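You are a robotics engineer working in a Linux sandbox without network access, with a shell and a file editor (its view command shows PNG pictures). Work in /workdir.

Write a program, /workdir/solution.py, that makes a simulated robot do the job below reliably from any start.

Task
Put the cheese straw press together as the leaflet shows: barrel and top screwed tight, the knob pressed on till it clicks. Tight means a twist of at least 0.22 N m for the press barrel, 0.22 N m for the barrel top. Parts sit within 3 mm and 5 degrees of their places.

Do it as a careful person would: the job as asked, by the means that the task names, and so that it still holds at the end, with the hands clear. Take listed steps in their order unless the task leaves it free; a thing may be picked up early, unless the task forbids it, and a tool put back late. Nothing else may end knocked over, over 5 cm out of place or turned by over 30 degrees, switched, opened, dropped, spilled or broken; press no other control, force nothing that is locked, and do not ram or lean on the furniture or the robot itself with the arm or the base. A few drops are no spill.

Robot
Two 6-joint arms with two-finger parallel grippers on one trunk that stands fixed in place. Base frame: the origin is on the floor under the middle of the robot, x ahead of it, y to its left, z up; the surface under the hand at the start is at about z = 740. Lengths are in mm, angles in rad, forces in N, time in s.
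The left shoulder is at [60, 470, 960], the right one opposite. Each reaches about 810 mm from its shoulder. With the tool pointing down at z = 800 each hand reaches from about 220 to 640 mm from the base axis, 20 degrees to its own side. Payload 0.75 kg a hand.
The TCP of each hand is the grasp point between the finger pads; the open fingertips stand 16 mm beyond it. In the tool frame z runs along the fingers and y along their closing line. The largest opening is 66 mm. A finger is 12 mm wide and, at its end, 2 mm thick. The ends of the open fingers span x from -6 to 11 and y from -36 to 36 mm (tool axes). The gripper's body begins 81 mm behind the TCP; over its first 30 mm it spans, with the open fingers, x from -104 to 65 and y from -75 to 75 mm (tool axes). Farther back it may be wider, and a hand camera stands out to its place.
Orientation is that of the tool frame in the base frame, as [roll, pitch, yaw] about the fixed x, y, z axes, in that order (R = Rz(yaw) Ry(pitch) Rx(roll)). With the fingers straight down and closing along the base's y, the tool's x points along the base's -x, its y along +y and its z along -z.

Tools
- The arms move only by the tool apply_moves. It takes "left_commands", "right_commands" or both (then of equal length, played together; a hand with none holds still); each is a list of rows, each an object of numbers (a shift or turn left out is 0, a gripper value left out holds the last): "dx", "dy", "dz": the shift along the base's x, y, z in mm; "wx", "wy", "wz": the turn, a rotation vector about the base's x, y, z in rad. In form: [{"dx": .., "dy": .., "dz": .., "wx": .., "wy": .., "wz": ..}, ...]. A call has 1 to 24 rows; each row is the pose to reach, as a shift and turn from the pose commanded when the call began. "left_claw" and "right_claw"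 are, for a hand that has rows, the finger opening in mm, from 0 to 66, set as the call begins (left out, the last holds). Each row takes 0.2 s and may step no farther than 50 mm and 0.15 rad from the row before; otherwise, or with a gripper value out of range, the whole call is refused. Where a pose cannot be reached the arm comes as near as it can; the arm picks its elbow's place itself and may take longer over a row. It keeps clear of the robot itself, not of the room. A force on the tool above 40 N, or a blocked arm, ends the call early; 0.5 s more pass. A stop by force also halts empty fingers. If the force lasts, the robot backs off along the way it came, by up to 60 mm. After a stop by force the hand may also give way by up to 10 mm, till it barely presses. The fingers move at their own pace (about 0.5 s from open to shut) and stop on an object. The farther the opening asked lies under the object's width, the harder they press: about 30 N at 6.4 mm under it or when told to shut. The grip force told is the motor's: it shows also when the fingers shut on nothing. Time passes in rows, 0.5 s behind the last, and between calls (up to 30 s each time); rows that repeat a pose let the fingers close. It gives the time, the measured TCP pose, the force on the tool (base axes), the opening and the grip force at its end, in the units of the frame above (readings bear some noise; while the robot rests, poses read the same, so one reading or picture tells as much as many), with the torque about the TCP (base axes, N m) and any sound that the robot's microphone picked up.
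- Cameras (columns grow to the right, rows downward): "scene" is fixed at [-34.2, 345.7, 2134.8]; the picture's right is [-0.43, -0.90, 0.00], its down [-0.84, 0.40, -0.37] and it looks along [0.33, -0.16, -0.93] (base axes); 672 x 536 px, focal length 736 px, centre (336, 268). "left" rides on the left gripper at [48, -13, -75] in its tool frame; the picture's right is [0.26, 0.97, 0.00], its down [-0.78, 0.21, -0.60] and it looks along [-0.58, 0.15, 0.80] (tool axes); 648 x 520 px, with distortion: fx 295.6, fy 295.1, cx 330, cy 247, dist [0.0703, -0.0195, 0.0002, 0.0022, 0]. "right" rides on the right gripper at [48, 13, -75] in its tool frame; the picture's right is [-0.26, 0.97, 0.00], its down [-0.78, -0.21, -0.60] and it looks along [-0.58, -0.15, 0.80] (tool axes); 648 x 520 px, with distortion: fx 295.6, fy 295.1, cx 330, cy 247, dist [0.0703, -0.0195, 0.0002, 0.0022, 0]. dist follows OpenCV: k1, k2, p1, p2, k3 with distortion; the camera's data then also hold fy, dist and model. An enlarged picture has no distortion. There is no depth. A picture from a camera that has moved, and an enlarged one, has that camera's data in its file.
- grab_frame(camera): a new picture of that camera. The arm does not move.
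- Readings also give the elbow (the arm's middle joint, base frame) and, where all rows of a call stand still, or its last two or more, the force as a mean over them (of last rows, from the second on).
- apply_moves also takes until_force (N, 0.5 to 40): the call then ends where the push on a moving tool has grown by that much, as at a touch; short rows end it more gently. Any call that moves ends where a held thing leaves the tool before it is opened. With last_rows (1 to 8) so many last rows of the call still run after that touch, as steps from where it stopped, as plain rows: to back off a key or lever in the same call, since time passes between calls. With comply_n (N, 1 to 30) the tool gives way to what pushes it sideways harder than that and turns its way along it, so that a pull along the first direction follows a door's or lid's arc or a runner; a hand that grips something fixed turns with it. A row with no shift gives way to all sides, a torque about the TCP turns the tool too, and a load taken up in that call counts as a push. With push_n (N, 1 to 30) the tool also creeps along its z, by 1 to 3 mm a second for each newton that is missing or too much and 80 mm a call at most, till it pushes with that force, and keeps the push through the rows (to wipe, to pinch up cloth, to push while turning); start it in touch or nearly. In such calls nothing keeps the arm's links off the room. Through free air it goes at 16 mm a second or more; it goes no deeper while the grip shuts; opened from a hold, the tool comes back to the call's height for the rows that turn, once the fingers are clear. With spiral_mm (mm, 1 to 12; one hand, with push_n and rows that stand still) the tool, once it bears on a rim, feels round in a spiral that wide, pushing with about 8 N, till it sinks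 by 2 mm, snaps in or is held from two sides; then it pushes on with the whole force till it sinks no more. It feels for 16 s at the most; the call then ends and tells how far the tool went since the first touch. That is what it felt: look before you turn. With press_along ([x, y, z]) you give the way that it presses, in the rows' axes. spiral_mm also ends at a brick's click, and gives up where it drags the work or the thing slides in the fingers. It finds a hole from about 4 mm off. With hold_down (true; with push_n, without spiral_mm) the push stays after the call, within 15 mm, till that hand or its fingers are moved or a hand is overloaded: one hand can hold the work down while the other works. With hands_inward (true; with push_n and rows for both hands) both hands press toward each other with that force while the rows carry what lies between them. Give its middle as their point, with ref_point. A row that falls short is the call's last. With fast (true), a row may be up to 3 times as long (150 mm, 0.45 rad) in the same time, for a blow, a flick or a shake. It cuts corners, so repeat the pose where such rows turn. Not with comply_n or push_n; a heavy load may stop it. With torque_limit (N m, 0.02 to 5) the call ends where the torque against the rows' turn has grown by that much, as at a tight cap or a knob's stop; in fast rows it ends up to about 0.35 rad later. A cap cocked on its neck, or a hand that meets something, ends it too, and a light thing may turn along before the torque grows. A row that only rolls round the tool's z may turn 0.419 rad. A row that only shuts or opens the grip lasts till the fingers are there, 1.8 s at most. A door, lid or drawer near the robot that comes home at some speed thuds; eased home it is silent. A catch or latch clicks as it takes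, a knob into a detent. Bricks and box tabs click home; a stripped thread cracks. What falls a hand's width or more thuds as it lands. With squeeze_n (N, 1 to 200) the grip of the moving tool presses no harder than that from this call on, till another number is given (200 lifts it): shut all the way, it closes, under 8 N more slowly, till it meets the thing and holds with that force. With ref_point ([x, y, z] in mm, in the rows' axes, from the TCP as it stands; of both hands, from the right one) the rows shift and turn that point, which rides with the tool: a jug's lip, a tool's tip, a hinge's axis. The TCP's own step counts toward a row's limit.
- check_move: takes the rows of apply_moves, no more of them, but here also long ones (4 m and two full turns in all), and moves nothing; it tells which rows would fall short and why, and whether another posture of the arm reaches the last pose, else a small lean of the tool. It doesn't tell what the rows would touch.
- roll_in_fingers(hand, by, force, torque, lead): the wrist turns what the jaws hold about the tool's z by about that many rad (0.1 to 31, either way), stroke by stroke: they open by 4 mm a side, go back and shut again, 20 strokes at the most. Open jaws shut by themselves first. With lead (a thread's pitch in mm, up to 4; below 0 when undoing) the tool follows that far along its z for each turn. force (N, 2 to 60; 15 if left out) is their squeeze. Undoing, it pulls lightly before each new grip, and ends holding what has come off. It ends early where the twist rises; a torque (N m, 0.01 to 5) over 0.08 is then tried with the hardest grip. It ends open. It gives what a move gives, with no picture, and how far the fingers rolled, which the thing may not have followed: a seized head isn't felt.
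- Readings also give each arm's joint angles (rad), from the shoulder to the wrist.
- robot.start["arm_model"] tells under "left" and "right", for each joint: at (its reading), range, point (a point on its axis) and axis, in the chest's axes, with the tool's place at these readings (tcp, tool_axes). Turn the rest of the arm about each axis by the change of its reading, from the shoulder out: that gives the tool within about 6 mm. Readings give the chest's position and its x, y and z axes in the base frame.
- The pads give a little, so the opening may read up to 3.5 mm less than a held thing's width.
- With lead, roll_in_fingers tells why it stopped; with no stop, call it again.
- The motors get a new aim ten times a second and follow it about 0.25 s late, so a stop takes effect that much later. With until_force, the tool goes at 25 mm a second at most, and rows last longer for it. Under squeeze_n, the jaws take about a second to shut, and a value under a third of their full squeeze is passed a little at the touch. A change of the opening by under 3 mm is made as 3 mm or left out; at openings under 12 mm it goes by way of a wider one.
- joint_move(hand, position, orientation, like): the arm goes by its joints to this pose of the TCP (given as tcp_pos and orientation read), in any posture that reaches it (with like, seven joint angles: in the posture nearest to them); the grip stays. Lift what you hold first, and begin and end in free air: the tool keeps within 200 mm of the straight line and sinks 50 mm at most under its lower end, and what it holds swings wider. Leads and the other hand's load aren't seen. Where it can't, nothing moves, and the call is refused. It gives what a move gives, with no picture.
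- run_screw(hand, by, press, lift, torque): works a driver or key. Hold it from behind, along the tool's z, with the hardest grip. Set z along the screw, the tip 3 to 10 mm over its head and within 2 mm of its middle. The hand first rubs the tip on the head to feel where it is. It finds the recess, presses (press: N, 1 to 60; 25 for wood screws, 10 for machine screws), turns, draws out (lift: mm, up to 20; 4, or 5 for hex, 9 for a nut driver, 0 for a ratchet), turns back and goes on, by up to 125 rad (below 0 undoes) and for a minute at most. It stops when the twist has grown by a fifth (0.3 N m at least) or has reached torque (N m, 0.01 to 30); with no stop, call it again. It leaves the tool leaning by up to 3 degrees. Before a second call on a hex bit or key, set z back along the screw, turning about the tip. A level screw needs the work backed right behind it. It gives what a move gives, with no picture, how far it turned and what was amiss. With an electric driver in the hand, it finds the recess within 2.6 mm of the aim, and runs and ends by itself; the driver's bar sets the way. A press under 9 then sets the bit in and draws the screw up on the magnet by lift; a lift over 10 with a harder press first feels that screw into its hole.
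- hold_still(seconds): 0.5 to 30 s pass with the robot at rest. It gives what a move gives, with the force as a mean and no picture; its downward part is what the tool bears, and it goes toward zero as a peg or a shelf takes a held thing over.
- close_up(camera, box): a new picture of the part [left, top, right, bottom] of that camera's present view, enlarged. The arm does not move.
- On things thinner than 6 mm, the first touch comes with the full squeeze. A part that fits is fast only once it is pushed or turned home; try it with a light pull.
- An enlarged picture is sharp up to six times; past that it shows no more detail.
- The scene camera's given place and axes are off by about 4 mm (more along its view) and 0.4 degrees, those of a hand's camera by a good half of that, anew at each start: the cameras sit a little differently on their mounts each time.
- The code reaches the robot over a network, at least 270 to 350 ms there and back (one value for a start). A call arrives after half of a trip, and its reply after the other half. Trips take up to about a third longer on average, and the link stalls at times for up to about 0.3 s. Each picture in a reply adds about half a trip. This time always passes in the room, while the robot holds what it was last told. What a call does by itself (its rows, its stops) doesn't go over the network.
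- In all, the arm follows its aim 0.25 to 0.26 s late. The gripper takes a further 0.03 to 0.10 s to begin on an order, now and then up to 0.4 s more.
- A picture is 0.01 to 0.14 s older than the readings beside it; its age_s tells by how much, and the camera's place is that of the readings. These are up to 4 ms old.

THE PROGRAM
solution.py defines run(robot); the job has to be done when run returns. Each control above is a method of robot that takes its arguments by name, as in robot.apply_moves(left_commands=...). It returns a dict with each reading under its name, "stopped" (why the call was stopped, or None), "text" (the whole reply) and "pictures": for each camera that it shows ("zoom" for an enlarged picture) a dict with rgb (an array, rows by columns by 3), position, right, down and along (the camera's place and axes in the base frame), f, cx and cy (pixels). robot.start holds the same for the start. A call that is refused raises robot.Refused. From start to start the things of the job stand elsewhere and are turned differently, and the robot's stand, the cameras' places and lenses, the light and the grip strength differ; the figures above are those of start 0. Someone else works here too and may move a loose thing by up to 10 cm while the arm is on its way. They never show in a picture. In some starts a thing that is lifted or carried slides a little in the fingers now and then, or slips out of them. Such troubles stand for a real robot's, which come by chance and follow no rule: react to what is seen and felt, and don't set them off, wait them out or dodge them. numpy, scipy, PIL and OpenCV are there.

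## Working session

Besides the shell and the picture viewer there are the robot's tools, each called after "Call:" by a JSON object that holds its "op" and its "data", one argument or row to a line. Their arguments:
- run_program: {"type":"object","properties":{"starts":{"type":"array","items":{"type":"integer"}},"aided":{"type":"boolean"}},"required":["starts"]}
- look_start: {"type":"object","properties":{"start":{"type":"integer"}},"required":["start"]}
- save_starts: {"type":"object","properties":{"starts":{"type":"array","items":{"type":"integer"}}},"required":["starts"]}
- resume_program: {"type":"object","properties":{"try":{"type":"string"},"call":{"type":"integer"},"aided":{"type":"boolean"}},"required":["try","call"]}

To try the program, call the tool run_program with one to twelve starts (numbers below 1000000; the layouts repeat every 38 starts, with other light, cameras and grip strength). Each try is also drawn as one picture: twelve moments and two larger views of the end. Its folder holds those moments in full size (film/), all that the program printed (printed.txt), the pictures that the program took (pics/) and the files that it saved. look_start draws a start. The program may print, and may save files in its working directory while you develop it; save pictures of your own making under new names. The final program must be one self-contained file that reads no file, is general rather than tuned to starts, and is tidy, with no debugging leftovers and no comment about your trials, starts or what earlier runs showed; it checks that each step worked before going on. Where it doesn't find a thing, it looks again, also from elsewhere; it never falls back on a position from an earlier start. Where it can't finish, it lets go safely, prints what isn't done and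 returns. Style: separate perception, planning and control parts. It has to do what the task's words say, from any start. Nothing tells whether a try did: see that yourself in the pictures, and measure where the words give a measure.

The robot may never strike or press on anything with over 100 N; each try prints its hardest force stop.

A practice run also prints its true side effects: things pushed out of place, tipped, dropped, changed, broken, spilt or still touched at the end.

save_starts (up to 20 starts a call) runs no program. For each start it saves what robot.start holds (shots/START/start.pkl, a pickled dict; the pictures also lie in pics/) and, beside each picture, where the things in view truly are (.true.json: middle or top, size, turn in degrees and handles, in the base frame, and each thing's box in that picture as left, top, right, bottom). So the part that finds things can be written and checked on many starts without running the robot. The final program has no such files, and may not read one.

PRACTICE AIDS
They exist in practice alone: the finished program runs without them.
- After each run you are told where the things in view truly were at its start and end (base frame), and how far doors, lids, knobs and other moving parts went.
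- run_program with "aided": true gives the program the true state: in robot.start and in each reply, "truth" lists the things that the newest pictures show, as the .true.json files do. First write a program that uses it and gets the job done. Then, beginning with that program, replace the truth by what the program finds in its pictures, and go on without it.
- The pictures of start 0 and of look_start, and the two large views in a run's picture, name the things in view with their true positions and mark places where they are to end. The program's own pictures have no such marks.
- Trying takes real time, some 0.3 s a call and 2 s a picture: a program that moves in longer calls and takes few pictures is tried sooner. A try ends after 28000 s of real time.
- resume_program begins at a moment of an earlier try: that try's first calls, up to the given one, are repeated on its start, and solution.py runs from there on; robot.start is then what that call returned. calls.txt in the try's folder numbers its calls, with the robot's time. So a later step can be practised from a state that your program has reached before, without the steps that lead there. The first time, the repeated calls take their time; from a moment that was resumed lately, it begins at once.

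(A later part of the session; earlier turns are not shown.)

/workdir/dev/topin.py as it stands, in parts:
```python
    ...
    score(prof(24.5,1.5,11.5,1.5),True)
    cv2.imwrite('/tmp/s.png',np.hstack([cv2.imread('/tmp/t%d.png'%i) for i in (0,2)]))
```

View /workdir/runs/054_start37/film.png

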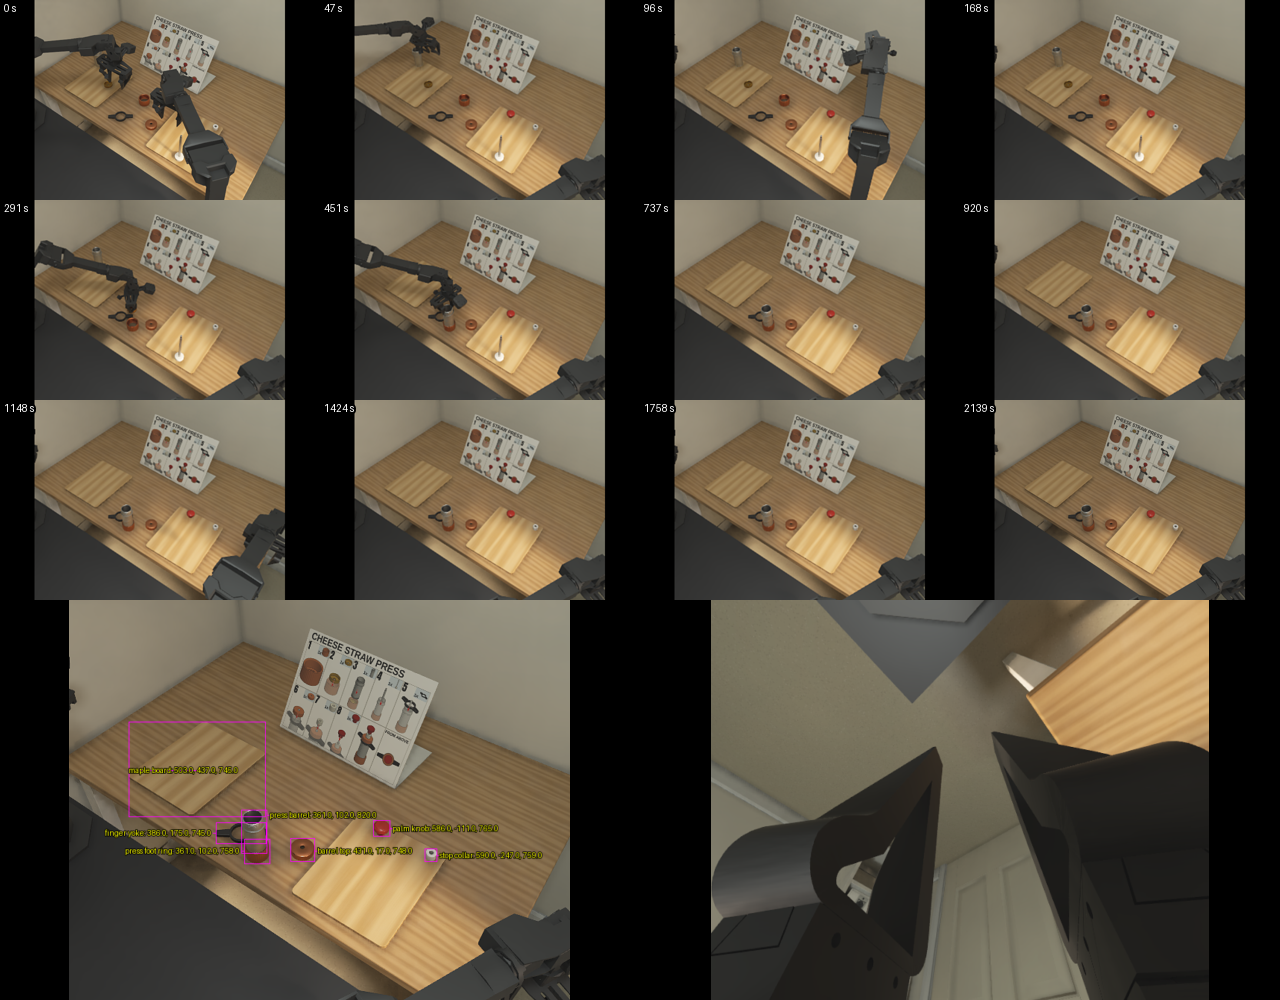

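```bash
cd /workdir; sed -n 1,5p runs/054_start37/calls.txt | cut -c1-220; awk '{print}' runs/054_start37/calls.txt | cut -c1-170 | sed -n '330,520p'
```

```text
1 4.4 s apply_moves
2 8.6 s apply_moves
3 8.9 s grab_frame
4 9.6 s close_up
5 15.5 s apply_moves
330 779.9 s apply_moves
331 780.2 s grab_frame
332 788.0 s apply_moves
333 792.0 s apply_moves
334 792.3 s grab_frame
335 802.1 s apply_moves
336 802.4 s close_up
337 802.9 s close_up
338 803.4 s close_up
339 804.0 s close_up
340 804.5 s close_up
341 805.0 s close_up
342 805.5 s close_up
343 806.0 s close_up
344 816.0 s apply_moves
345 816.3 s grab_frame
346 821.6 s apply_moves
347 822.0 s grab_frame
348 826.0 s apply_moves
349 826.2 s close_up
350 830.3 s apply_moves
351 834.6 s apply_moves
352 835.0 s grab_frame
353 842.5 s apply_moves
354 842.8 s grab_frame
355 851.7 s apply_moves
356 852.0 s grab_frame
357 856.3 s apply_moves
358 856.7 s close_up
359 857.1 s close_up
360 857.7 s close_up
361 858.1 s close_up
362 858.6 s close_up
363 859.1 s close_up
364 859.7 s close_up
365 860.2 s close_up
366 869.3 s apply_moves
367 869.7 s close_up
368 874.1 s apply_moves
369 877.0 s apply_moves
370 877.3 s grab_frame
371 879.1 s hold_still
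372 880.7 s apply_moves
373 882.4 s apply_moves
374 887.9 s apply_moves
375 888.2 s close_up
376 891.0 s apply_moves
377 891.3 s grab_frame
378 898.0 s apply_moves
379 902.6 s apply_moves
380 903.0 s close_up
381 908.1 s apply_moves
382 912.2 s apply_moves
383 912.5 s grab_frame
384 920.3 s apply_moves
385 920.7 s close_up
386 921.1 s close_up
387 921.6 s close_up
388 922.1 s close_up
389 922.7 s close_up
390 923.2 s close_up
391 923.7 s close_up
392 924.2 s close_up
393 933.6 s apply_moves
394 933.9 s grab_frame
395 944.3 s apply_moves
396 948.9 s apply_moves
397 949.3 s grab_frame
398 954.2 s apply_moves
399 954.5 s grab_frame
400 963.7 s apply_moves
401 964.1 s grab_frame
402 967.0 s apply_moves
403 967.4 s grab_frame
404 976.7 s apply_moves
405 977.0 s close_up
406 977.5 s close_up
407 978.0 s close_up
408 978.5 s close_up
409 979.0 s close_up
410 979.7 s close_up
411 980.2 s close_up
412 980.7 s close_up
413 991.0 s apply_moves
414 991.4 s grab_frame
415 998.3 s apply_moves
416 998.6 s close_up
417 1002.2 s apply_moves
418 1002.5 s grab_frame
419 1007.2 s apply_moves
420 1007.5 s grab_frame
421 1014.7 s apply_moves
422 1015.0 s close_up
423 1015.6 s close_up
424 1016.1 s close_up
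425 1016.6 s close_up
426 1017.2 s close_up
427 1017.6 s close_up
428 1018.1 s close_up
429 1018.6 s close_up
430 1029.1 s apply_moves
431 1029.4 s grab_frame
432 1038.7 s apply_moves
433 1039.0 s grab_frame
434 1050.5 s apply_moves
435 1050.8 s grab_frame
436 1054.9 s apply_moves
437 1055.2 s grab_frame
438 1061.6 s apply_moves
439 1065.9 s apply_moves
440 1066.3 s grab_frame
441 1070.7 s apply_moves
442 1071.0 s close_up
443 1071.5 s close_up
444 1072.0 s close_up
445 1072.5 s close_up
446 1072.9 s close_up
447 1073.4 s close_up
448 1073.9 s close_up
449 1074.4 s close_up
450 1081.8 s apply_moves
451 1082.2 s grab_frame
452 1089.7 s apply_moves
453 1090.0 s close_up
454 1094.1 s apply_moves
455 1094.4 s grab_frame
456 1105.7 s apply_moves
457 1109.8 s apply_moves
458 1110.1 s grab_frame
459 1118.9 s apply_moves
460 1119.3 s grab_frame
461 1124.2 s apply_moves
462 1124.5 s grab_frame
463 1132.7 s apply_moves
464 1133.1 s close_up
465 1133.6 s close_up
466 1134.0 s close_up
467 1134.5 s close_up
468 1135.0 s close_up
469 1135.5 s close_up
470 1136.0 s close_up
471 1136.6 s close_up
472 1145.9 s apply_moves
473 1146.2 s grab_frame
474 1148.0 s hold_still
475 1149.7 s apply_moves
476 1151.3 s apply_moves
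477 1154.2 s apply_moves
478 1158.6 s apply_moves
479 1159.0 s close_up
480 1163.7 s apply_moves
481 1166.5 s apply_moves
482 1166.9 s grab_frame
483 1171.2 s apply_moves
484 1171.5 s grab_frame
485 1178.2 s apply_moves
486 1178.5 s close_up
487 1179.0 s close_up
488 1179.5 s close_up
489 1180.0 s close_up
490 1180.5 s close_up
491 1181.0 s close_up
492 1181.4 s close_up
493 1181.9 s close_up
494 1191.6 s apply_moves
495 1192.0 s grab_frame
496 1200.5 s apply_moves
497 1200.9 s grab_frame
498 1207.1 s apply_moves
499 1207.4 s grab_frame
500 1216.3 s apply_moves
501 1216.6 s grab_frame
502 1224.5 s apply_moves
503 1228.8 s apply_moves
504 1229.1 s grab_frame
505 1233.6 s apply_moves
506 1234.0 s close_up
507 1234.5 s close_up
508 1234.9 s close_up
509 1235.4 s close_up
510 1236.0 s close_up
511 1236.4 s close_up
512 1236.9 s close_up
513 1237.3 s close_up
514 1246.2 s apply_moves
515 1246.5 s grab_frame
516 1255.8 s apply_moves
517 1259.9 s apply_moves
518 1260.2 s grab_frame
519 1269.2 s apply_moves
520 1269.5 s grab_frame
```

```bash
cd /workdir; ls runs/054_start37/pics | grep -v json | tr '\n' ' ' | cut -c1-9000
```

```text
000_left.png 000_right.png 000_scene.png 004_scene.png 005_zoom.png 008_left.png 011_left.png 015_left.png 018_left.png 022_left.png 028_left.png 034_left.png 038_left.png 041_left.png 044_left.png 050_right.png 054_right.png 058_right.png 061_right.png 063_right.png 066_right.png 070_right.png 074_right.png 076_right.png 079_right.png 082_zoom.png 083_zoom.png 084_zoom.png 085_zoom.png 086_zoom.png 087_zoom.png 088_zoom.png 089_zoom.png 091_right.png 094_right.png 096_right.png 100_left.png 102_left.png 104_left.png 107_left.png 110_zoom.png 112_zoom.png 117_zoom.png 121_zoom.png 124_zoom.png 132_zoom.png 135_zoom.png 137_zoom.png 143_zoom.png 144_zoom.png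 151_zoom.png 154_zoom.png 156_zoom.png 161_zoom.png 162_zoom.png 170_zoom.png 186_zoom.png 203_zoom.png 245_zoom.png 286_zoom.png 301_zoom.png 302_zoom.png 313_zoom.png 324_zoom.png 327_zoom.png 329_zoom.png 334_zoom.png 336_zoom.png 345_zoom.png 347_left.png 351_zoom.png 354_left.png 356_zoom.png 357_zoom.png 358_zoom.png 359_zoom.png 360_zoom.png 361_zoom.png 362_zoom.png 363_zoom.png 366_zoom.png 369_right.png 371_zoom.png 374_left.png 376_left.png 380_right.png 383_left.png 385_zoom.png 386_zoom.png 387_zoom.png 388_zoom.png 389_zoom.png 390_zoom.png 391_zoom.png 392_zoom.png 394_right.png 397_right.png 399_zoom.png 402_left.png 404_left.png 406_left.png 408_zoom.png 409_zoom.png 410_zoom.png 411_zoom.png 412_zoom.png 413_zoom.png 414_zoom.png 415_zoom.png 418_zoom.png 421_left.png 426_zoom.png 428_left.png 431_zoom.png 434_left.png 437_zoom.png 438_zoom.png 439_zoom.png 440_zoom.png 441_zoom.png 442_zoom.png 443_zoom.png 444_zoom.png 446_right.png 449_left.png 451_left.png 453_left.png 455_left.png 458_zoom.png 459_zoom.png 460_zoom.png 461_zoom.png 462_zoom.png 463_zoom.png 464_zoom.png 465_zoom.png 467_right.png 469_zoom.png 471_right.png 473_right.png 475_zoom.png 476_zoom.png 477_zoom.png 478_zoom.png 479_zoom.png 480_zoom.png 481_zoom.png 482_zoom.png 485_right.png 487_right.png 489_right.png 491_right.png 494_left.png 496_zoom.png 497_zoom.png 498_zoom.png 499_zoom.png 500_zoom.png 501_zoom.png 502_zoom.png 503_zoom.png 505_right.png 508_zoom.png 510_right.png 513_left.png 515_left.png 517_left.png 519_zoom.png 520_zoom.png 521_zoom.png 522_zoom.png 523_zoom.png 524_zoom.png 525_zoom.png 526_zoom.png 528_right.png 535_zoom.png 538_right.png 540_right.png 542_zoom.png 543_zoom.png 544_zoom.png 545_zoom.png 546_zoom.png 547_zoom.png 548_zoom.png 549_zoom.png 551_right.png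 553_right.png 555_right.png 558_right.png 561_left.png 563_zoom.png 564_zoom.png 565_zoom.png 566_zoom.png 567_zoom.png 568_zoom.png 569_zoom.png 570_zoom.png 572_right.png 575_left.png 577_left.png 580_right.png 584_left.png 586_zoom.png 587_zoom.png 588_zoom.png 589_zoom.png 590_zoom.png 591_zoom.png 592_zoom.png 593_zoom.png 595_zoom.png 597_right.png 603_zoom.png 606_right.png 608_right.png 610_zoom.png 611_zoom.png 612_zoom.png 613_zoom.png 614_zoom.png 615_zoom.png 616_zoom.png 617_zoom.png 620_right.png 623_zoom.png 626_right.png 628_right.png 631_left.png 633_left.png 635_zoom.png 638_zoom.png 639_zoom.png 640_zoom.png 641_zoom.png 642_zoom.png 643_zoom.png 644_zoom.png 645_zoom.png 647_right.png 649_right.png 651_right.png 654_left.png 657_right.png 659_zoom.png 660_zoom.png 661_zoom.png 662_zoom.png 663_zoom.png 664_zoom.png 665_zoom.png 666_zoom.png 668_left.png 674_zoom.png 677_right.png 679_right.png 681_zoom.png 682_zoom.png 683_zoom.png 684_zoom.png 685_zoom.png 686_zoom.png 687_zoom.png 688_zoom.png 690_right.png 692_right.png 694_right.png 696_right.png 699_left.png 701_zoom.png 702_zoom.png 703_zoom.png 704_zoom.png 705_zoom.png 706_zoom.png 707_zoom.png 708_zoom.png 711_zoom.png 713_right.png 715_right.png 718_left.png 720_left.png 722_left.png 724_zoom.png 725_zoom.png 726_zoom.png 727_zoom.png 728_zoom.png 729_zoom.png 730_zoom.png 731_zoom.png 733_right.png 739_zoom.png 742_right.png 744_right.png 747_zoom.png 748_zoom.png 749_zoom.png 750_zoom.png 751_zoom.png 752_zoom.png 753_zoom.png 754_zoom.png 756_right.png 758_right.png 760_right.png 763_left.png 765_left.png 767_zoom.png 768_zoom.png 769_zoom.png 770_zoom.png 771_zoom.png 772_zoom.png 773_zoom.png 774_zoom.png 776_right.png 778_right.png 780_zoom.png 782_right.png 786_left.png 789_right.png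 791_zoom.png 792_zoom.png 793_zoom.png 794_zoom.png 795_zoom.png 796_zoom.png 797_zoom.png 798_zoom.png 800_zoom.png 802_right.png 804_zoom.png 806_right.png 808_zoom.png 809_zoom.png 810_zoom.png 811_zoom.png 812_zoom.png 813_zoom.png 814_zoom.png 815_zoom.png 817_right.png 820_zoom.png 824_right.png 826_right.png 828_right.png 830_right.png 832_zoom.png 833_zoom.png 834_zoom.png 835_zoom.png 836_zoom.png 837_zoom.png 838_zoom.png 839_zoom.png 841_right.png 843_right.png 846_left.png 848_left.png 850_left.png 852_zoom.png 853_zoom.png 854_zoom.png 855_zoom.png 856_zoom.png 857_zoom.png 858_zoom.png 859_zoom.png 862_right.png 868_zoom.png 871_right.png 873_zoom.png 875_right.png 877_zoom.png 878_zoom.png 879_zoom.png 880_zoom.png 881_zoom.png 882_zoom.png 883_zoom.png 884_zoom.png 886_right.png 888_right.png 890_right.png 892_right.png 894_right.png 896_zoom.png 897_zoom.png 898_zoom.png 899_zoom.png 900_zoom.png 901_zoom.png 902_zoom.png 903_zoom.png 906_zoom.png 909_right.png 911_right.png 913_zoom.png 916_left.png 918_left.png 920_left.png 922_zoom.png 923_zoom.png 924_zoom.png 925_zoom.png 926_zoom.png 927_zoom.png 928_zoom.png 929_zoom.png 931_right.png 
```

```bash
cd /workdir; sed -n '205,332p' runs/054_start37/calls.txt | tr '\n' ';' | sed 's/apply_moves/mv/g; s/close_up/zoom/g; s/grab_frame/frame/g'; echo; python - <<'E'
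import cv2, numpy as np, glob, os
d='runs/054_start37/pics/'
names=['245_zoom','286_zoom','301_zoom','302_zoom','313_zoom','324_zoom','327_zoom','329_zoom','334_zoom','336_zoom','345_zoom','347_left']
ims=[]
for n in names:
    im=cv2.imread(d+n+'.png'); s=400/max(im.shape[:2]); im=cv2.resize(im,None,fx=s,fy=s)
    c=np.zeros((400,400,3),np.uint8); c[:im.shape[0],:im.shape[1]]=im
    cv2.putText(c,n,(5,20),0,0.6,(0,255,255),2); ims.append(c)
cv2.imwrite('/tmp/s.png',np.vstack([np.hstack(ims[i:i+4]) for i in range(0,12,4)]))
E
```

```text
205 487.5 s zoom;206 493.3 s mv;207 499.0 s mv;208 500.3 s mv;209 501.9 s mv;210 503.7 s mv;211 505.6 s mv;212 507.4 s mv;213 509.3 s mv;214 511.1 s mv;215 512.9 s mv;216 514.7 s mv;217 516.6 s mv;218 518.4 s mv;219 520.3 s mv;220 522.1 s mv;221 524.0 s mv;222 525.8 s mv;223 527.6 s mv;224 529.4 s mv;225 531.2 s mv;226 533.1 s mv;227 534.9 s mv;228 536.8 s mv;229 538.6 s mv;230 540.5 s mv;231 542.3 s mv;232 544.1 s mv;233 546.0 s mv;234 547.8 s mv;235 549.6 s mv;236 551.5 s mv;237 553.4 s mv;238 555.2 s mv;239 557.1 s mv;240 558.4 s hold_still;241 559.8 s hold_still;242 561.3 s mv;243 561.6 s zoom;244 567.5 s mv;245 569.3 s mv;246 570.9 s mv;247 573.1 s mv;248 575.0 s mv;249 577.2 s mv;250 579.0 s mv;251 581.1 s mv;252 583.1 s mv;253 585.2 s mv;254 590.5 s mv;255 592.1 s joint_move;256 595.0 s mv;257 595.3 s zoom;258 595.8 s zoom;259 598.0 s mv;260 600.3 s mv;261 602.6 s mv;262 605.0 s mv;263 606.8 s mv;264 608.7 s mv;265 610.0 s hold_still;266 611.4 s hold_still;267 612.8 s mv;268 614.9 s mv;269 615.2 s zoom;270 617.1 s mv;271 618.9 s mv;272 620.3 s mv;273 622.5 s mv;274 625.0 s mv;275 626.6 s joint_move;276 631.6 s mv;277 637.3 s mv;278 639.0 s mv;279 639.5 s zoom;280 644.6 s mv;281 648.7 s mv;282 649.1 s zoom;283 652.7 s mv;284 653.1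 s zoom;285 655.7 s mv;286 657.4 s mv;287 659.5 s mv;288 659.9 s zoom;289 663.1 s mv;290 663.4 s zoom;291 665.2 s mv;292 667.2 s mv;293 669.2 s mv;294 671.0 s mv;295 672.4 s mv;296 674.5 s mv;297 680.1 s mv;298 685.4 s mv;299 685.7 s zoom;300 688.6 s mv;301 688.9 s frame;302 696.4 s mv;303 700.9 s mv;304 701.3 s zoom;305 706.5 s mv;306 710.6 s mv;307 711.0 s frame;308 720.7 s mv;309 721.0 s zoom;310 721.5 s zoom;311 722.0 s zoom;312 722.5 s zoom;313 723.1 s zoom;314 723.6 s zoom;315 724.1 s zoom;316 724.6 s zoom;317 737.1 s mv;318 737.4 s zoom;319 741.5 s mv;320 744.8 s mv;321 745.1 s frame;322 751.2 s mv;323 751.5 s zoom;324 756.1 s mv;325 760.6 s mv;326 761.0 s frame;327 765.8 s mv;328 766.1 s frame;329 774.9 s mv;330 779.9 s mv;331 780.2 s frame;332 788.0 s mv;
```

View /tmp/s.png

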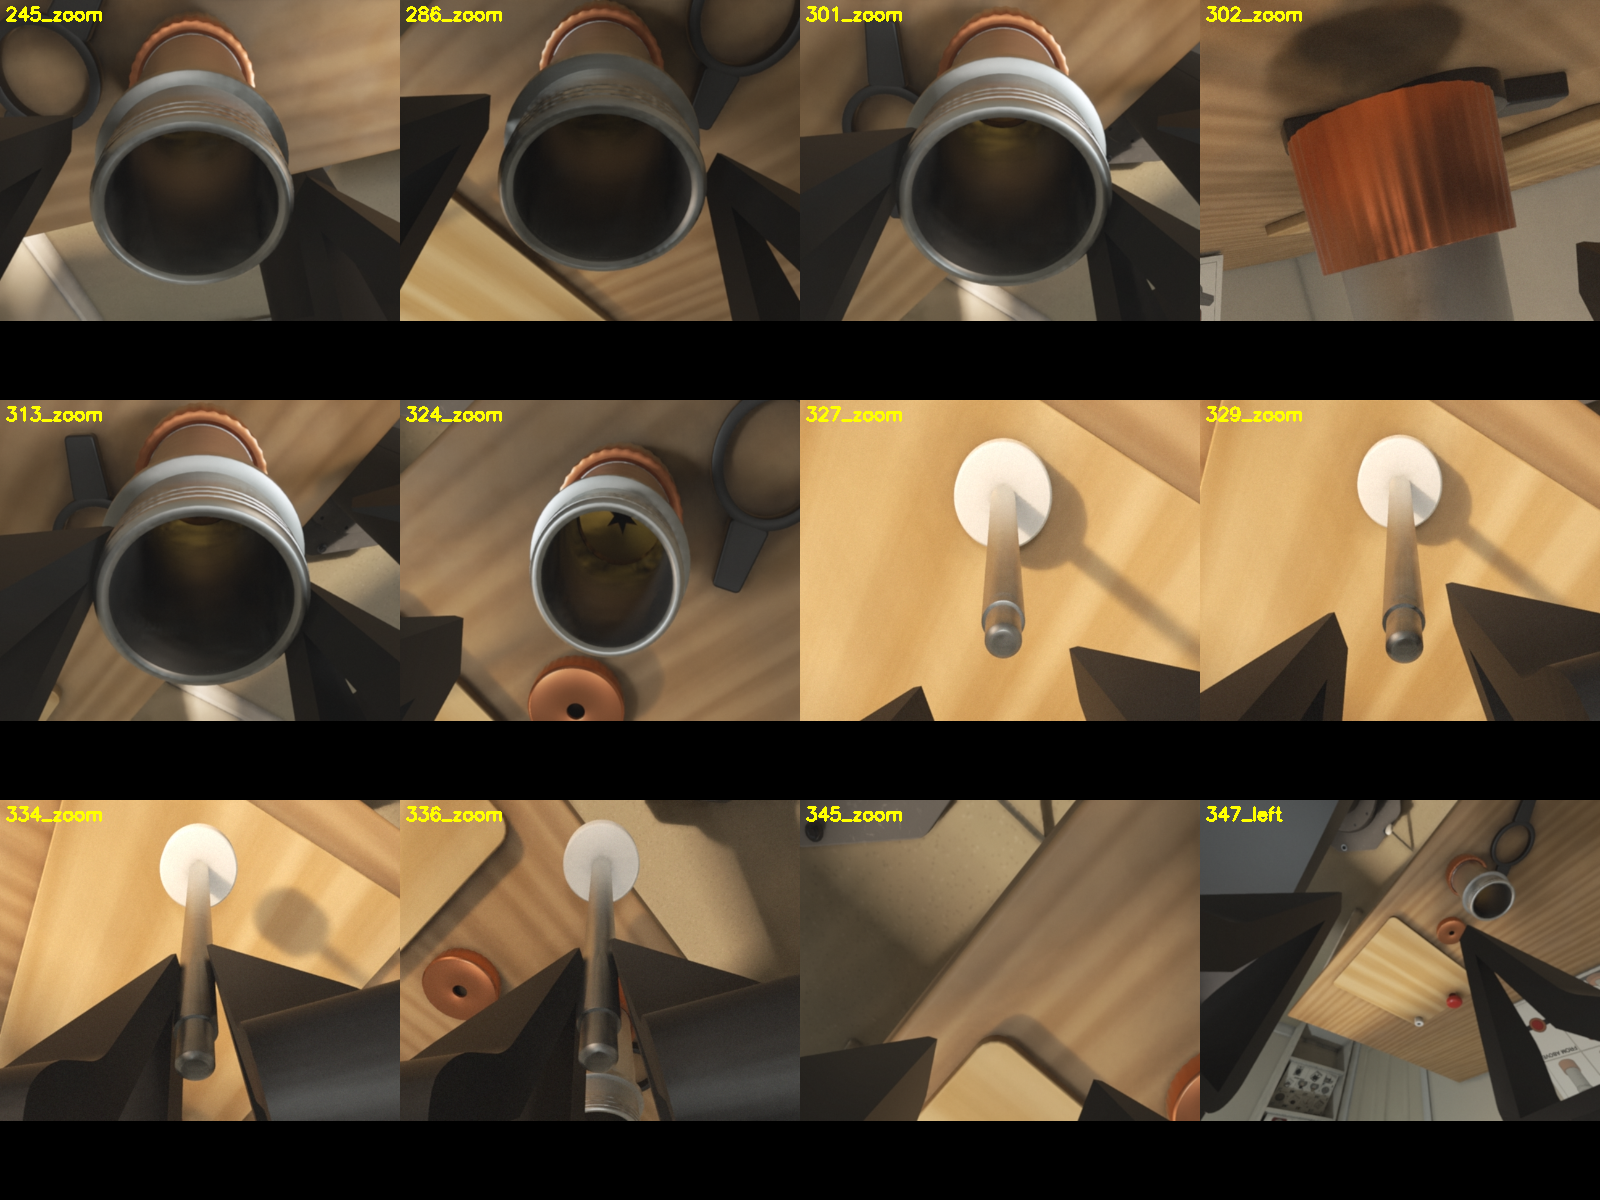

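```bash
cd /workdir; cat src/70_job.py
```

```text
# ======================================================================================
# The job
# ======================================================================================

PITCH = 3.0
SNUG, JUST_TIGHT, TIGHT, TWIST_PER_RAD = 0.13, 0.29, 0.33, 3.6
STROKE, LONG_STEP = 5.8, 0.72
RING_GRIP = 26.0
RING_STANCES = ((1.2, 46.0), (1.26, 53.0), (1.34, 63.0), (1.5, 82.0))
BARREL_STANCES = ((1.5, 82.0), (1.42, 82.0), (1.5, 76.0), (1.5, 88.0), (1.42, 76.0), (1.42, 88.0))
MARKERS = ("ring", "barrel", "top")


class Seat:
    """Heights of a part's foot over the ring's: where it enters, where it comes to rest, and where it ends.

    A part that the fingers cannot take all the way in is let go at a greater height.
    """

    def __init__(self, mouth, rest, home, let_go=None):
        self.mouth, self.rest, self.home, self.let_go = mouth, rest, home, let_go or rest


SEATS = {
    "ring": Seat(0.0, 0.0, 0.0),
    "die": Seat(36.0, 13.0, 13.0, let_go=31.0),
    "barrel": Seat(36.0, 34.0, 25.0),
    "plunger": Seat(135.0, 15.5, 15.5),
    "yoke": Seat(135.0, 113.5, 113.5),
    "top": Seat(167.5, 132.5, 123.5),
    "collar": Seat(179.0, 140.5, 140.5),
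    "knob": Seat(179.0, 169.0, 168.0),
}


class Press:
    """The press, built up on its ring in the leaflet's order."""

    def __init__(self, cell):
        self.cell, self.rig, self.parts = cell, cell.rig, cell.world.parts
        self.arm = cell.left
        self.fitted = cell.world.fitted
        self.site = None

    @property
    def loose(self):
        return [part for part in self.parts.values() if part not in self.fitted]

    @property
    def height(self):
        return max(SEATS[part.name].home + part.shape.height for part in self.fitted)

    def set_site(self, site):
        self.site = np.array(site)
        for part in self.fitted:
            part.stand_at(self.site + SEATS[part.name].home * UP)

    # ---- where the press stands ----

    def stacks(self, newest):
        """The ways the press may look while it is not known whether its newest part is on, and how far."""
        if newest is None:
            return [self.fitted]
        seat = SEATS[newest.name]
        axes = np.eye(3) if newest.frame is None else turn_onto(newest.frame[:3, 2], UP) @ newest.frame[:3, :3]
        return [self.fitted] + [self.fitted + [Part(newest.shape, pose(self.site + height * UP, axes))]
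                                for height in {seat.rest, seat.home}]

    def sight(self, reach, newest=None):
        """Correct the site by a picture from where the left hand is; gives the picture, or None if the press is not in it."""
        stacks, fits = self.stacks(newest), []
        markers = [[part for part in stack if part.name in MARKERS][-1] for stack in stacks]
        view = self.rig.look("left", np.vstack([part.rims for part in (markers[0], stacks[-1][-1])]), reach + 8.0)
        for stack, marker in zip(stacks, markers):
            screens = [part for part in (*stack, self.arm.held) if part is not marker and part is not None]
            fits.append(fit_upright(marker, view, screens, reach))
        fit = max(fits, key=merit)
        if merit(fit) < 0.4:
            return None
        self.set_site(np.append(fit.part.at(fit.part.shape.height)[:2], self.site[2]))
        return view

    def look_over(self, newest=None):
        """Look at the press from above with the empty hand, from farther off if it has been moved."""
        height = max(part.rims[:, 2].max() for part in self.stacks(newest)[-1] if part.name != "plunger") - self.site[2]
        for distance, reach in ((170.0, 9.0), (330.0, 125.0), (260.0, 40.0), (400.0, 125.0)):
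            if not self.cell.go_and_see(self.arm, self.site + height * UP, (distance, distance + 60.0)):
                continue
            view = self.sight(reach, newest)
            if view is not None and reach > 20.0:
                self.cell.go_and_see(self.arm, self.site + height * UP, (170.0, 230.0))
                view = self.sight(12.0, newest)
            if view is not None:
                return view
        raise Trouble("the press is not to be seen where it stood")

    def plan_holder(self, site, but=(), stances=BARREL_STANCES):
        right = self.cell.right
        return best_aim(right, holder_aims(right.kin, site, stances), self.cell.space(right, 66.0, but), margin=3.0)

    def is_in_reach(self, site, spare=0.0):
        """Whether both hands can do their work at a site once it is clear, the right one with some reach to spare."""
        right = self.cell.right.kin
        return (DOWN_REACH[0] - 6.0 < level_reach(self.arm.kin, site) < DOWN_REACH[1] + 6.0
                and abs(self.cell.world.board_gap(site)) > 33.0 and level_reach(right, site) + spare < 790.0
                and all(self.plan_holder(site + off * heading(bearing(right, site)), self.parts.values()) is not None
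                        for off in {spare, 0.0}))

    def blockers(self, site, spare=0.0):
        column = site + np.outer(np.arange(5.0, 180.0, 10.0), UP)
        return [part for part in self.loose if part.name != "ring"
                and part.distance(column).min() < spare + (85.0 if part.rims[:, 2].max() > TABLE_Z + 90.0 else 42.0)]

    def suits(self, site):
        return not self.blockers(site) and self.is_in_reach(site)

    def sites(self, others):
        """The best spots for the ring, with what speaks against each, counting the parts that are in the way."""
        cell = self.cell

        def drawback(spot):
            left, right = (level_reach(arm.kin, spot) for arm in cell.arms)
            return 2.0 * len(self.blockers(spot, 16.0)) + 0.015 * (
                max(0.0, abs(left - 430.0) - 60.0) + max(0.0, abs(right - 720.0) - 40.0)
                + max(0.0, cell.world.table_low[0] + 180.0 - spot[0]))

        spots = cheapest_first((cost + drawback(spot), spot) for cost, spot in free_spots(
            cell.world, self.parts["ring"], self.arm.kin, others))
        return list(itertools.islice((entry for entry in spots if self.is_in_reach(entry[1], 12.0)), 16))

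    def free_sites(self):
        return [entry for entry in self.sites(self.cell.neighbours(self.parts["ring"])) if not self.blockers(entry[1], 10.0)]

    def lifts(self):
        """Spots to move the press to once the barrel is on, level with its site, and stances for taking its ring there.

        Those come first for which it is lifted and moved least.
        """
        board_gap, barrel = self.cell.world.board_gap, self.parts["barrel"]
        choices = cheapest_first((norm(shift) + 4.0 * stance[1] - 8.0 * spare, self.site + shift, stance, spare)
                                 for shift in level_shifts(60.0, 10.0) for stance in RING_STANCES for spare in (15.0, 0.0))
        return ((spot, [stance]) for _, spot, stance, spare in choices if board_gap(spot) * board_gap(self.site) > 0.0
                and set(self.blockers(spot)) <= {barrel} and self.is_in_reach(spot, spare))

    def found(self):
        """Have the ring stand where the press can be built on it, clearing a site first if few are free."""
        cell, ring = self.cell, self.parts["ring"]
        for _ in range(10):
            if ring.tilt < 0.1 and self.suits(ring.frame[:3, 3]):
                cell.go_and_see(self.arm, ring.at(ring.shape.height), (160.0, 220.0, 300.0))
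                if cell.inspect(self.arm, ring) and ring.tilt < 0.1 and self.suits(ring.frame[:3, 3]):
                    self.fitted.append(ring)
                    return self.set_site(ring.frame[:3, 3])
            elif len(self.free_sites()) < 3 and any(cell.take_away(part, site) for _, site in self.sites([])[::3]
                                                    for part in self.blockers(site, 16.0)):
                continue
            elif cell.is_covered(ring, self.loose) or not cell.restand(ring, self.free_sites):
                cell.shift_aside(ring, self.loose)
        raise Trouble("the ring cannot be stood where both hands reach it")

    # ---- putting a part on ----

    def present(self, part):
        """Hold the part beside the press, and see how it lies in the fingers and where the press stands."""
        cell, arm, seat = self.cell, self.arm, SEATS[part.name]
        rise = self.height + 12.0 - seat.let_go
        laden, asides = cell.space(arm), {}

        def can_look(aim):
            for lift, side in itertools.product((8.0, 70.0, 130.0), (65.0, -80.0)):
                for joints in postures(arm.kin, shifted(aim.tool, (rise + lift) * UP + side * aim.tool[:3, 1]), arm.joints)[:1]:
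                    if laden.clearance([joints])[0] > 16.0:
                        asides[aim.tool.tobytes()] = joints
                        return True
            return False

        aims = list(placing_aims(arm.kin, arm.hold, self.site + seat.let_go * UP, rise * UP))
        for aim in aims if part.shape.wings is not None else ():
            aim.cost += 3.0 * abs((aim.tool @ arm.hold)[:3, 0] @ heading(bearing(cell.right.kin, self.site)))
        plan = best_aim(arm, aims, cell.space(arm, arm.wide, self.fitted, laden=False), margin=3.0, usable=can_look)
        if plan is None:
            raise Trouble("there is no room to put the %s on" % part.name)
        cell.travel(arm, asides[plan.tool.tobytes()])
        cell.measure_hold(arm)
        too_deep = GRIPS[part.name].fitting - transform(inverse(arm.hold), PAD)[2]
        if too_deep > (6.0 if seat.let_go == seat.rest else 3.0) or arm.hold[2, 2] > -0.96:
            raise Trouble("the %s has shifted too far in the fingers" % part.name)
        if self.sight(9.0) is None and self.sight(30.0) is None:
            raise Trouble("the press is not where it stood")

    def sink(self, tool, seat, feel):
        """Lower the held part from its seat's mouth, given the tool's pose for height 0; False if it jams."""
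        arm = self.arm
        for height in np.arange(seat.mouth - 8.0, seat.let_go + 4.0, -30.0):
            goal = shifted(tool, height * UP)
            if arm.advance(goal, -UP) > 4.5 and not (feel and arm.feel_in(goal)):
                return False
        goal, beyond = shifted(tool, seat.let_go * UP), 2.0 * (seat.let_go == seat.rest)
        short = arm.advance(goal, -UP, beyond)
        if short > 1.8 and beyond:
            short = arm.advance(goal, -UP, beyond + min(short + 1.0, 5.0))
        return short < np.clip((seat.mouth - seat.let_go) / 2.0, 3.8, 5.5) or (feel and arm.feel_in(goal))

    def put_on(self, part):
        arm, seat = self.arm, SEATS[part.name]
        for attempt in range(3):
            self.present(part)
            tool = upright_tool(arm.tool, arm.hold, self.site)
            clear = shifted(tool, (self.height + 12.0) * UP)
            self.cell.go(arm, arm.joints_for(clear, arm.joints))
            arm.line_up(shifted(tool, (seat.mouth + 5.0) * UP), -UP)
            self.rig.sounds.clear()
            self.cell.check_hold(arm)
            if self.sink(tool, seat, attempt > 0):
                return self.cell.release(arm)
            print("The %s does not go in; trying again." % part.name)
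            arm.glide(clear)
        raise Trouble("the %s does not go in" % part.name)

    def pull_out(self, die):
        """Lift a die that is wedged in the ring out of it."""
        cell, arm = self.cell, self.arm
        arm.wide = opening_for(DIE_WALL)
        plan = best_aim(arm, pinching_aims(die), cell.space(arm, arm.wide, [die, *self.fitted]))
        if plan is not None:
            cell.travel(arm, plan.before, arm.wide)
            cell.close_in(die, plan, watch=False)
            arm.glide(shifted(arm.tool, 30.0 * unit(die.frame[:3, 2] + UP)), SLOW)

    def holds_die(self, die):
        """Whether the die lies in the ring; one that is cocked there is taken out."""
        ring, view = self.parts["ring"], self.look_over(die)
        if brass_share(ring, view) < 0.5:
            return False
        die.frame = pose(self.site + SEATS["die"].home * UP)
        height, flat = star_height(die.frame, view, np.arange(-5.0, 30.0))
        frame, cocked = fit_cocked(ring, view)
        if flat > min(0.65, cocked) and height < 6.5:
            return True
        die.frame = frame
        self.pull_out(die)
        raise Trouble("the die lay cocked in the ring")

    def height_of(self, part):
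        """How high the part's foot is on the press, or None if it does not sit on it straight."""
        seat = SEATS[part.name]
        if part.name == "die":
            return seat.home if self.holds_die(part) else None
        view = self.look_over(part)
        fit = fit_on_axis(part.shape, self.site, {seat.rest, seat.home}, view, self.fitted)
        if merit(fit) < 0.33 or norm((fit.part.middle - self.site)[:2]) > 4.0 or fit.part.tilt > 0.1:
            return None
        part.frame = fit.part.frame
        return part.frame[2, 3] - self.site[2]

    # ---- making parts fast ----

    def take_rim(self, part, centred):
        """Grip a part that stands on the press, the wrist wound back for a full stroke.

        Either the wrist's axis lies on the part's, or the middle of the pads does, which holds better.
        """
        arm, grip = self.arm, GRIPS[part.name]
        arm.wide = 66.0
        for attempt in range(3):
            joints = arm.joints_for(pose(part.at(grip.fitting + PAD[2] + 1.5 * attempt), tool_axes(0.0)), arm.resting)
            joints[5] = -arm.kin.sense * STROKE / 2.0
            tool = arm.kin.forward(joints) @ pose([-PAD[0] * centred, 0.0, 0.0])
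            if norm((tool - arm.tool)[:3, 3]) > 20.0:
                self.cell.travel(arm, arm.joints_for(shifted(tool, 40.0 * UP), joints), 66.0)
            else:
                arm.follow(joint_path(arm.joints, arm.joints_for(shifted(tool, 12.0 * UP), joints)))
            arm.line_up(tool, -UP, 1.2)
            if arm.grip(grip.width):
                return
            arm.let_go()
        raise Trouble("the %s cannot be gripped to turn it" % part.name)

    def twist(self, tool, first, last, push):
        """Turn the gripped part on from one angle to another, pushing it down; gives the twist that it then takes."""
        arm = self.arm
        rows = 6 if last - first > 0.4 else 3
        arm.bear_down([tool @ pose(axes=rot_z(turn)) for turn in np.linspace(first, last, rows + 1)[1:]], push)
        readings = [-arm.torque @ arm.tool[:3, 2]]
        while np.mean(readings) > SNUG and len(readings) < 3:
            self.rig.call("hold_still", seconds=0.5)
            readings.append(-arm.torque @ arm.tool[:3, 2])
        return float(np.mean(readings))

    def stroke(self, push, free_turn, enough):
        """Turn the gripped part till it takes enough twist, slips or the wrist is wound up.

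        Past the turn that is surely free, the steps are short.  Gives the turn and the greatest twist.
        """
        arm = self.arm
        tool, width, turned, twists = arm.tool, arm.opening, 0.0, [0.0]
        while twists[-1] < enough and min(twists[-5:]) < SNUG and arm.opening > width - 2.5:
            is_free = turned + LONG_STEP < free_turn and twists[-1] < SNUG
            step = LONG_STEP if is_free else (TIGHT + 0.07 - twists[-1]) / TWIST_PER_RAD
            if turned + step > STROKE:
                break
            twists.append(self.twist(tool, turned, turned + step, push))
            turned += step
        return turned, max(twists)

    def gap(self, part):
        """How far a part on the press still has to go down."""
        return part.frame[2, 3] - self.site[2] - SEATS[part.name].home

    def screw(self, part, push, enough, centred=False):
        """Grip a part, screw it on by one stroke and see where it has got to; gives the greatest twist."""
        gap = self.gap(part)
        self.take_rim(part, centred)
        turned, twist = self.stroke(push, 2 * math.pi * (gap - 1.2) / PITCH, enough)
        self.arm.let_go()
        guess = Part(part.shape, shifted(part.frame, -min(PITCH * turned / (2 * math.pi), gap) * UP))
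        fit = fit_upright(guess, self.rig.look("left", guess.rims, 12.0), self.fitted, 9.0, rise=1.0)
        part.frame = fit.part.frame if merit(fit) > 0.33 else guess.frame
        self.set_site(np.append(part.at(part.shape.height)[:2], self.site[2]))
        return twist

    def run_down(self, barrel):
        """Screw the barrel down till it is snug, bearing down on it so that the table holds the ring."""
        for _ in range(7):
            gap = self.gap(barrel)
            if (self.screw(barrel, 15.0, SNUG) > SNUG or gap < 1.5) and self.gap(barrel) < 2.0:
                return
        raise Trouble("the barrel does not go down its thread")

    def plan_steadying(self, newest, choices, but=()):
        """The first spot, of a function's spots and stances, at which the right hand gets at the press, and its aim there."""
        for _ in range(4):
            for spot, stances in choices():
                plan = self.plan_holder(spot, but, stances)
                if plan is not None:
                    return spot, plan
            self.cell.back_off(self.arm, UP)
            self.cell.shift_aside(self.parts["ring"], [part for part in self.loose if part is not newest])
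        raise Trouble("the right hand cannot get at the press")

    def steady(self, part, plan):
        """Take a part of the press from the side with the right hand, which is just before it."""
        self.cell.right.wide = 66.0
        plan.notes.update(hold=inverse(plan.tool) @ part.frame, width=GRIPS[part.name].width)
        self.cell.close_in(part, plan, watch=False)

    def steady_ring(self, plan):
        """See where the ring hangs under the barrel in the left hand, and take it there with the right one."""
        ring, barrel = self.parts["ring"], self.parts["barrel"]
        self.cell.travel(self.cell.right, plan.before, 66.0)
        self.cell.measure_hold(self.arm)
        ring.frame = barrel.frame @ pose(-SEATS["barrel"].home * UP)
        fit = Fit(ring, [self.rig.look("right", ring.rims, 14.0)], pose_spread(2.5, 0.03), [barrel]).settle(ROUGH_REACHES)
        if fit.score > 0.4:
            ring.frame = fit.part.frame
        plan.tool = shifted(plan.tool, ring.at(RING_GRIP) - transform(plan.tool, PAD))
        self.steady(ring, plan)

    def tighten_barrel(self, barrel):
        """Lift the press a little so that the right hand can hold the ring against the twist; gives that twist."""
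        cell, arm, right = self.cell, self.arm, self.cell.right
        self.run_down(barrel)
        spot, plan = self.plan_steadying(barrel, self.lifts, [*self.fitted, barrel])
        lift = (plan.notes["height"] - RING_GRIP) * UP
        self.take_rim(barrel, True)
        arm.held, arm.hold, arm.width = barrel, inverse(arm.tool) @ barrel.frame, arm.opening
        try:
            tool = shifted(arm.tool, lift + spot - self.site)
            arm.glide(shifted(arm.tool, lift), SLOW)
            arm.line_up(tool, unit(spot - self.site + 0.1 * lift), 2.0)
            self.set_site(spot + lift)
            self.steady_ring(plan)
            return self.stroke(0.0, 0.0, TIGHT)[1]
        finally:
            right.let_go()
            cell.back_off(right, -right.tool[:3, 2])
            self.set_site(spot)
            if arm.held is not None:
                cell.measure_hold(arm)
                cell.set_down(arm, upright_tool(arm.tool, arm.hold, spot + SEATS["barrel"].home * UP), 10.0)

    def tighten_top(self, top):
        """Screw the top down while the right hand holds the barrel, never twisting it back; gives the greatest twist."""
        cell, right, twists = self.cell, self.cell.right, [0.0]
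        plan = self.plan_steadying(top, lambda: [(self.site, BARREL_STANCES)])[1]
        cell.travel(right, plan.before, 66.0)
        self.steady(self.parts["barrel"], plan)
        try:
            while len(twists) < 9 and max(twists) < TIGHT and min(twists[-3:]) < JUST_TIGHT:
                twists.append(self.screw(top, 5.0, TIGHT, twists[-1] > SNUG + 0.06))
            cell.back_off(self.arm, UP)
        finally:
            right.held = None
        cell.release(right)
        return max(twists)

    @property
    def clicked(self):
        return any("snap" in sound or "click" in sound for sound in self.rig.sounds)

    def push_home(self, knob):
        """Press on the knob with shut fingers, harder each time, until it clicks."""
        arm = self.arm
        axes = tool_axes(bearing(arm.kin, self.site))
        tool = pose(knob.at(knob.shape.height) - axes @ [PAD[0], 0.0, FINGERTIP], axes)
        self.cell.travel(arm, arm.joints_for(shifted(tool, 30.0 * UP), arm.resting), 0.0)
        arm.line_up(shifted(tool, 6.0 * UP), -UP)
        arm.advance(tool, -UP, 2.0)
        for force in (18.0, 25.0, 30.0, 34.0):
            if not self.clicked:
                arm.bear_down([tool] * 5, force)
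        arm.bear_down([tool] * 3, 0.0)
        self.cell.back_off(arm, UP)
        if not self.clicked:
            raise Trouble("the knob does not click")

    def fasten(self, part):
        if part.name != "knob":
            twist = self.tighten_barrel(part) if part.name == "barrel" else self.tighten_top(part)
            if twist < JUST_TIGHT:
                raise Trouble("the %s does not get tight" % part.name)
            print("The %s is tight at %.2f N m." % (part.name, twist))
        elif not self.clicked:
            self.push_home(part)

    # ---- the steps ----

    def add(self, part, again):
        """Put a part on the press and make it fast; after a mishap, first see whether it is on already."""
        cell, seat = self.cell, SEATS[part.name]
        height = self.height_of(part) if again and self.fitted else None
        cell.search()
        if height is None and len(self.fitted) == 1 and not self.suits(self.site):
            self.fitted.clear()
        if not self.fitted:
            self.found()
        if part in self.fitted:
            return
        if height is None or height > seat.rest + 4.0:
            cell.fetch(part, self.loose)
            self.put_on(part)
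            height = self.height_of(part)
        if height is None or height > seat.rest + 4.0:
            raise Trouble("the %s does not sit right" % part.name)
        if part.name in ("barrel", "top", "knob"):
            self.fasten(part)
            height = self.height_of(part)
            if height is None or abs(height - seat.home) > 3.5:
                raise Trouble("the %s has not gone home" % part.name)
        self.fitted.append(part)
        self.set_site(self.site)


def persist(cell, subject, tries, action):
    """Do something, getting the hands clear and beginning anew after each mishap."""
    for attempt in range(tries):
        try:
            if attempt:
                cell.recover()
            return action(attempt > 0)
        except Trouble as trouble:
            print("Trouble with the %s: %s." % (subject, trouble))
    raise Trouble("%d tries with the %s have failed" % (tries, subject))


def run(robot):
    cell = Cell(robot)
    press = Press(cell)
    try:
        persist(cell, "calibration", 2, lambda again: cell.calibrate())
        persist(cell, "survey", 3, lambda again: cell.survey())
        for name in SEATS:
            persist(cell, name, 7, functools.partial(press.add, cell.world.parts[name]))
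            print("The %s is in place." % name)
        print("The press is put together.")
    except Exception as reason:
        print("Stopping: %s.  Not done: %s." % (reason, ", ".join(part.name for part in press.loose)))
        with contextlib.suppress(Trouble):
            cell.recover()
    for arm in cell.arms:
        with contextlib.suppress(Trouble):
            cell.rest(arm)
```

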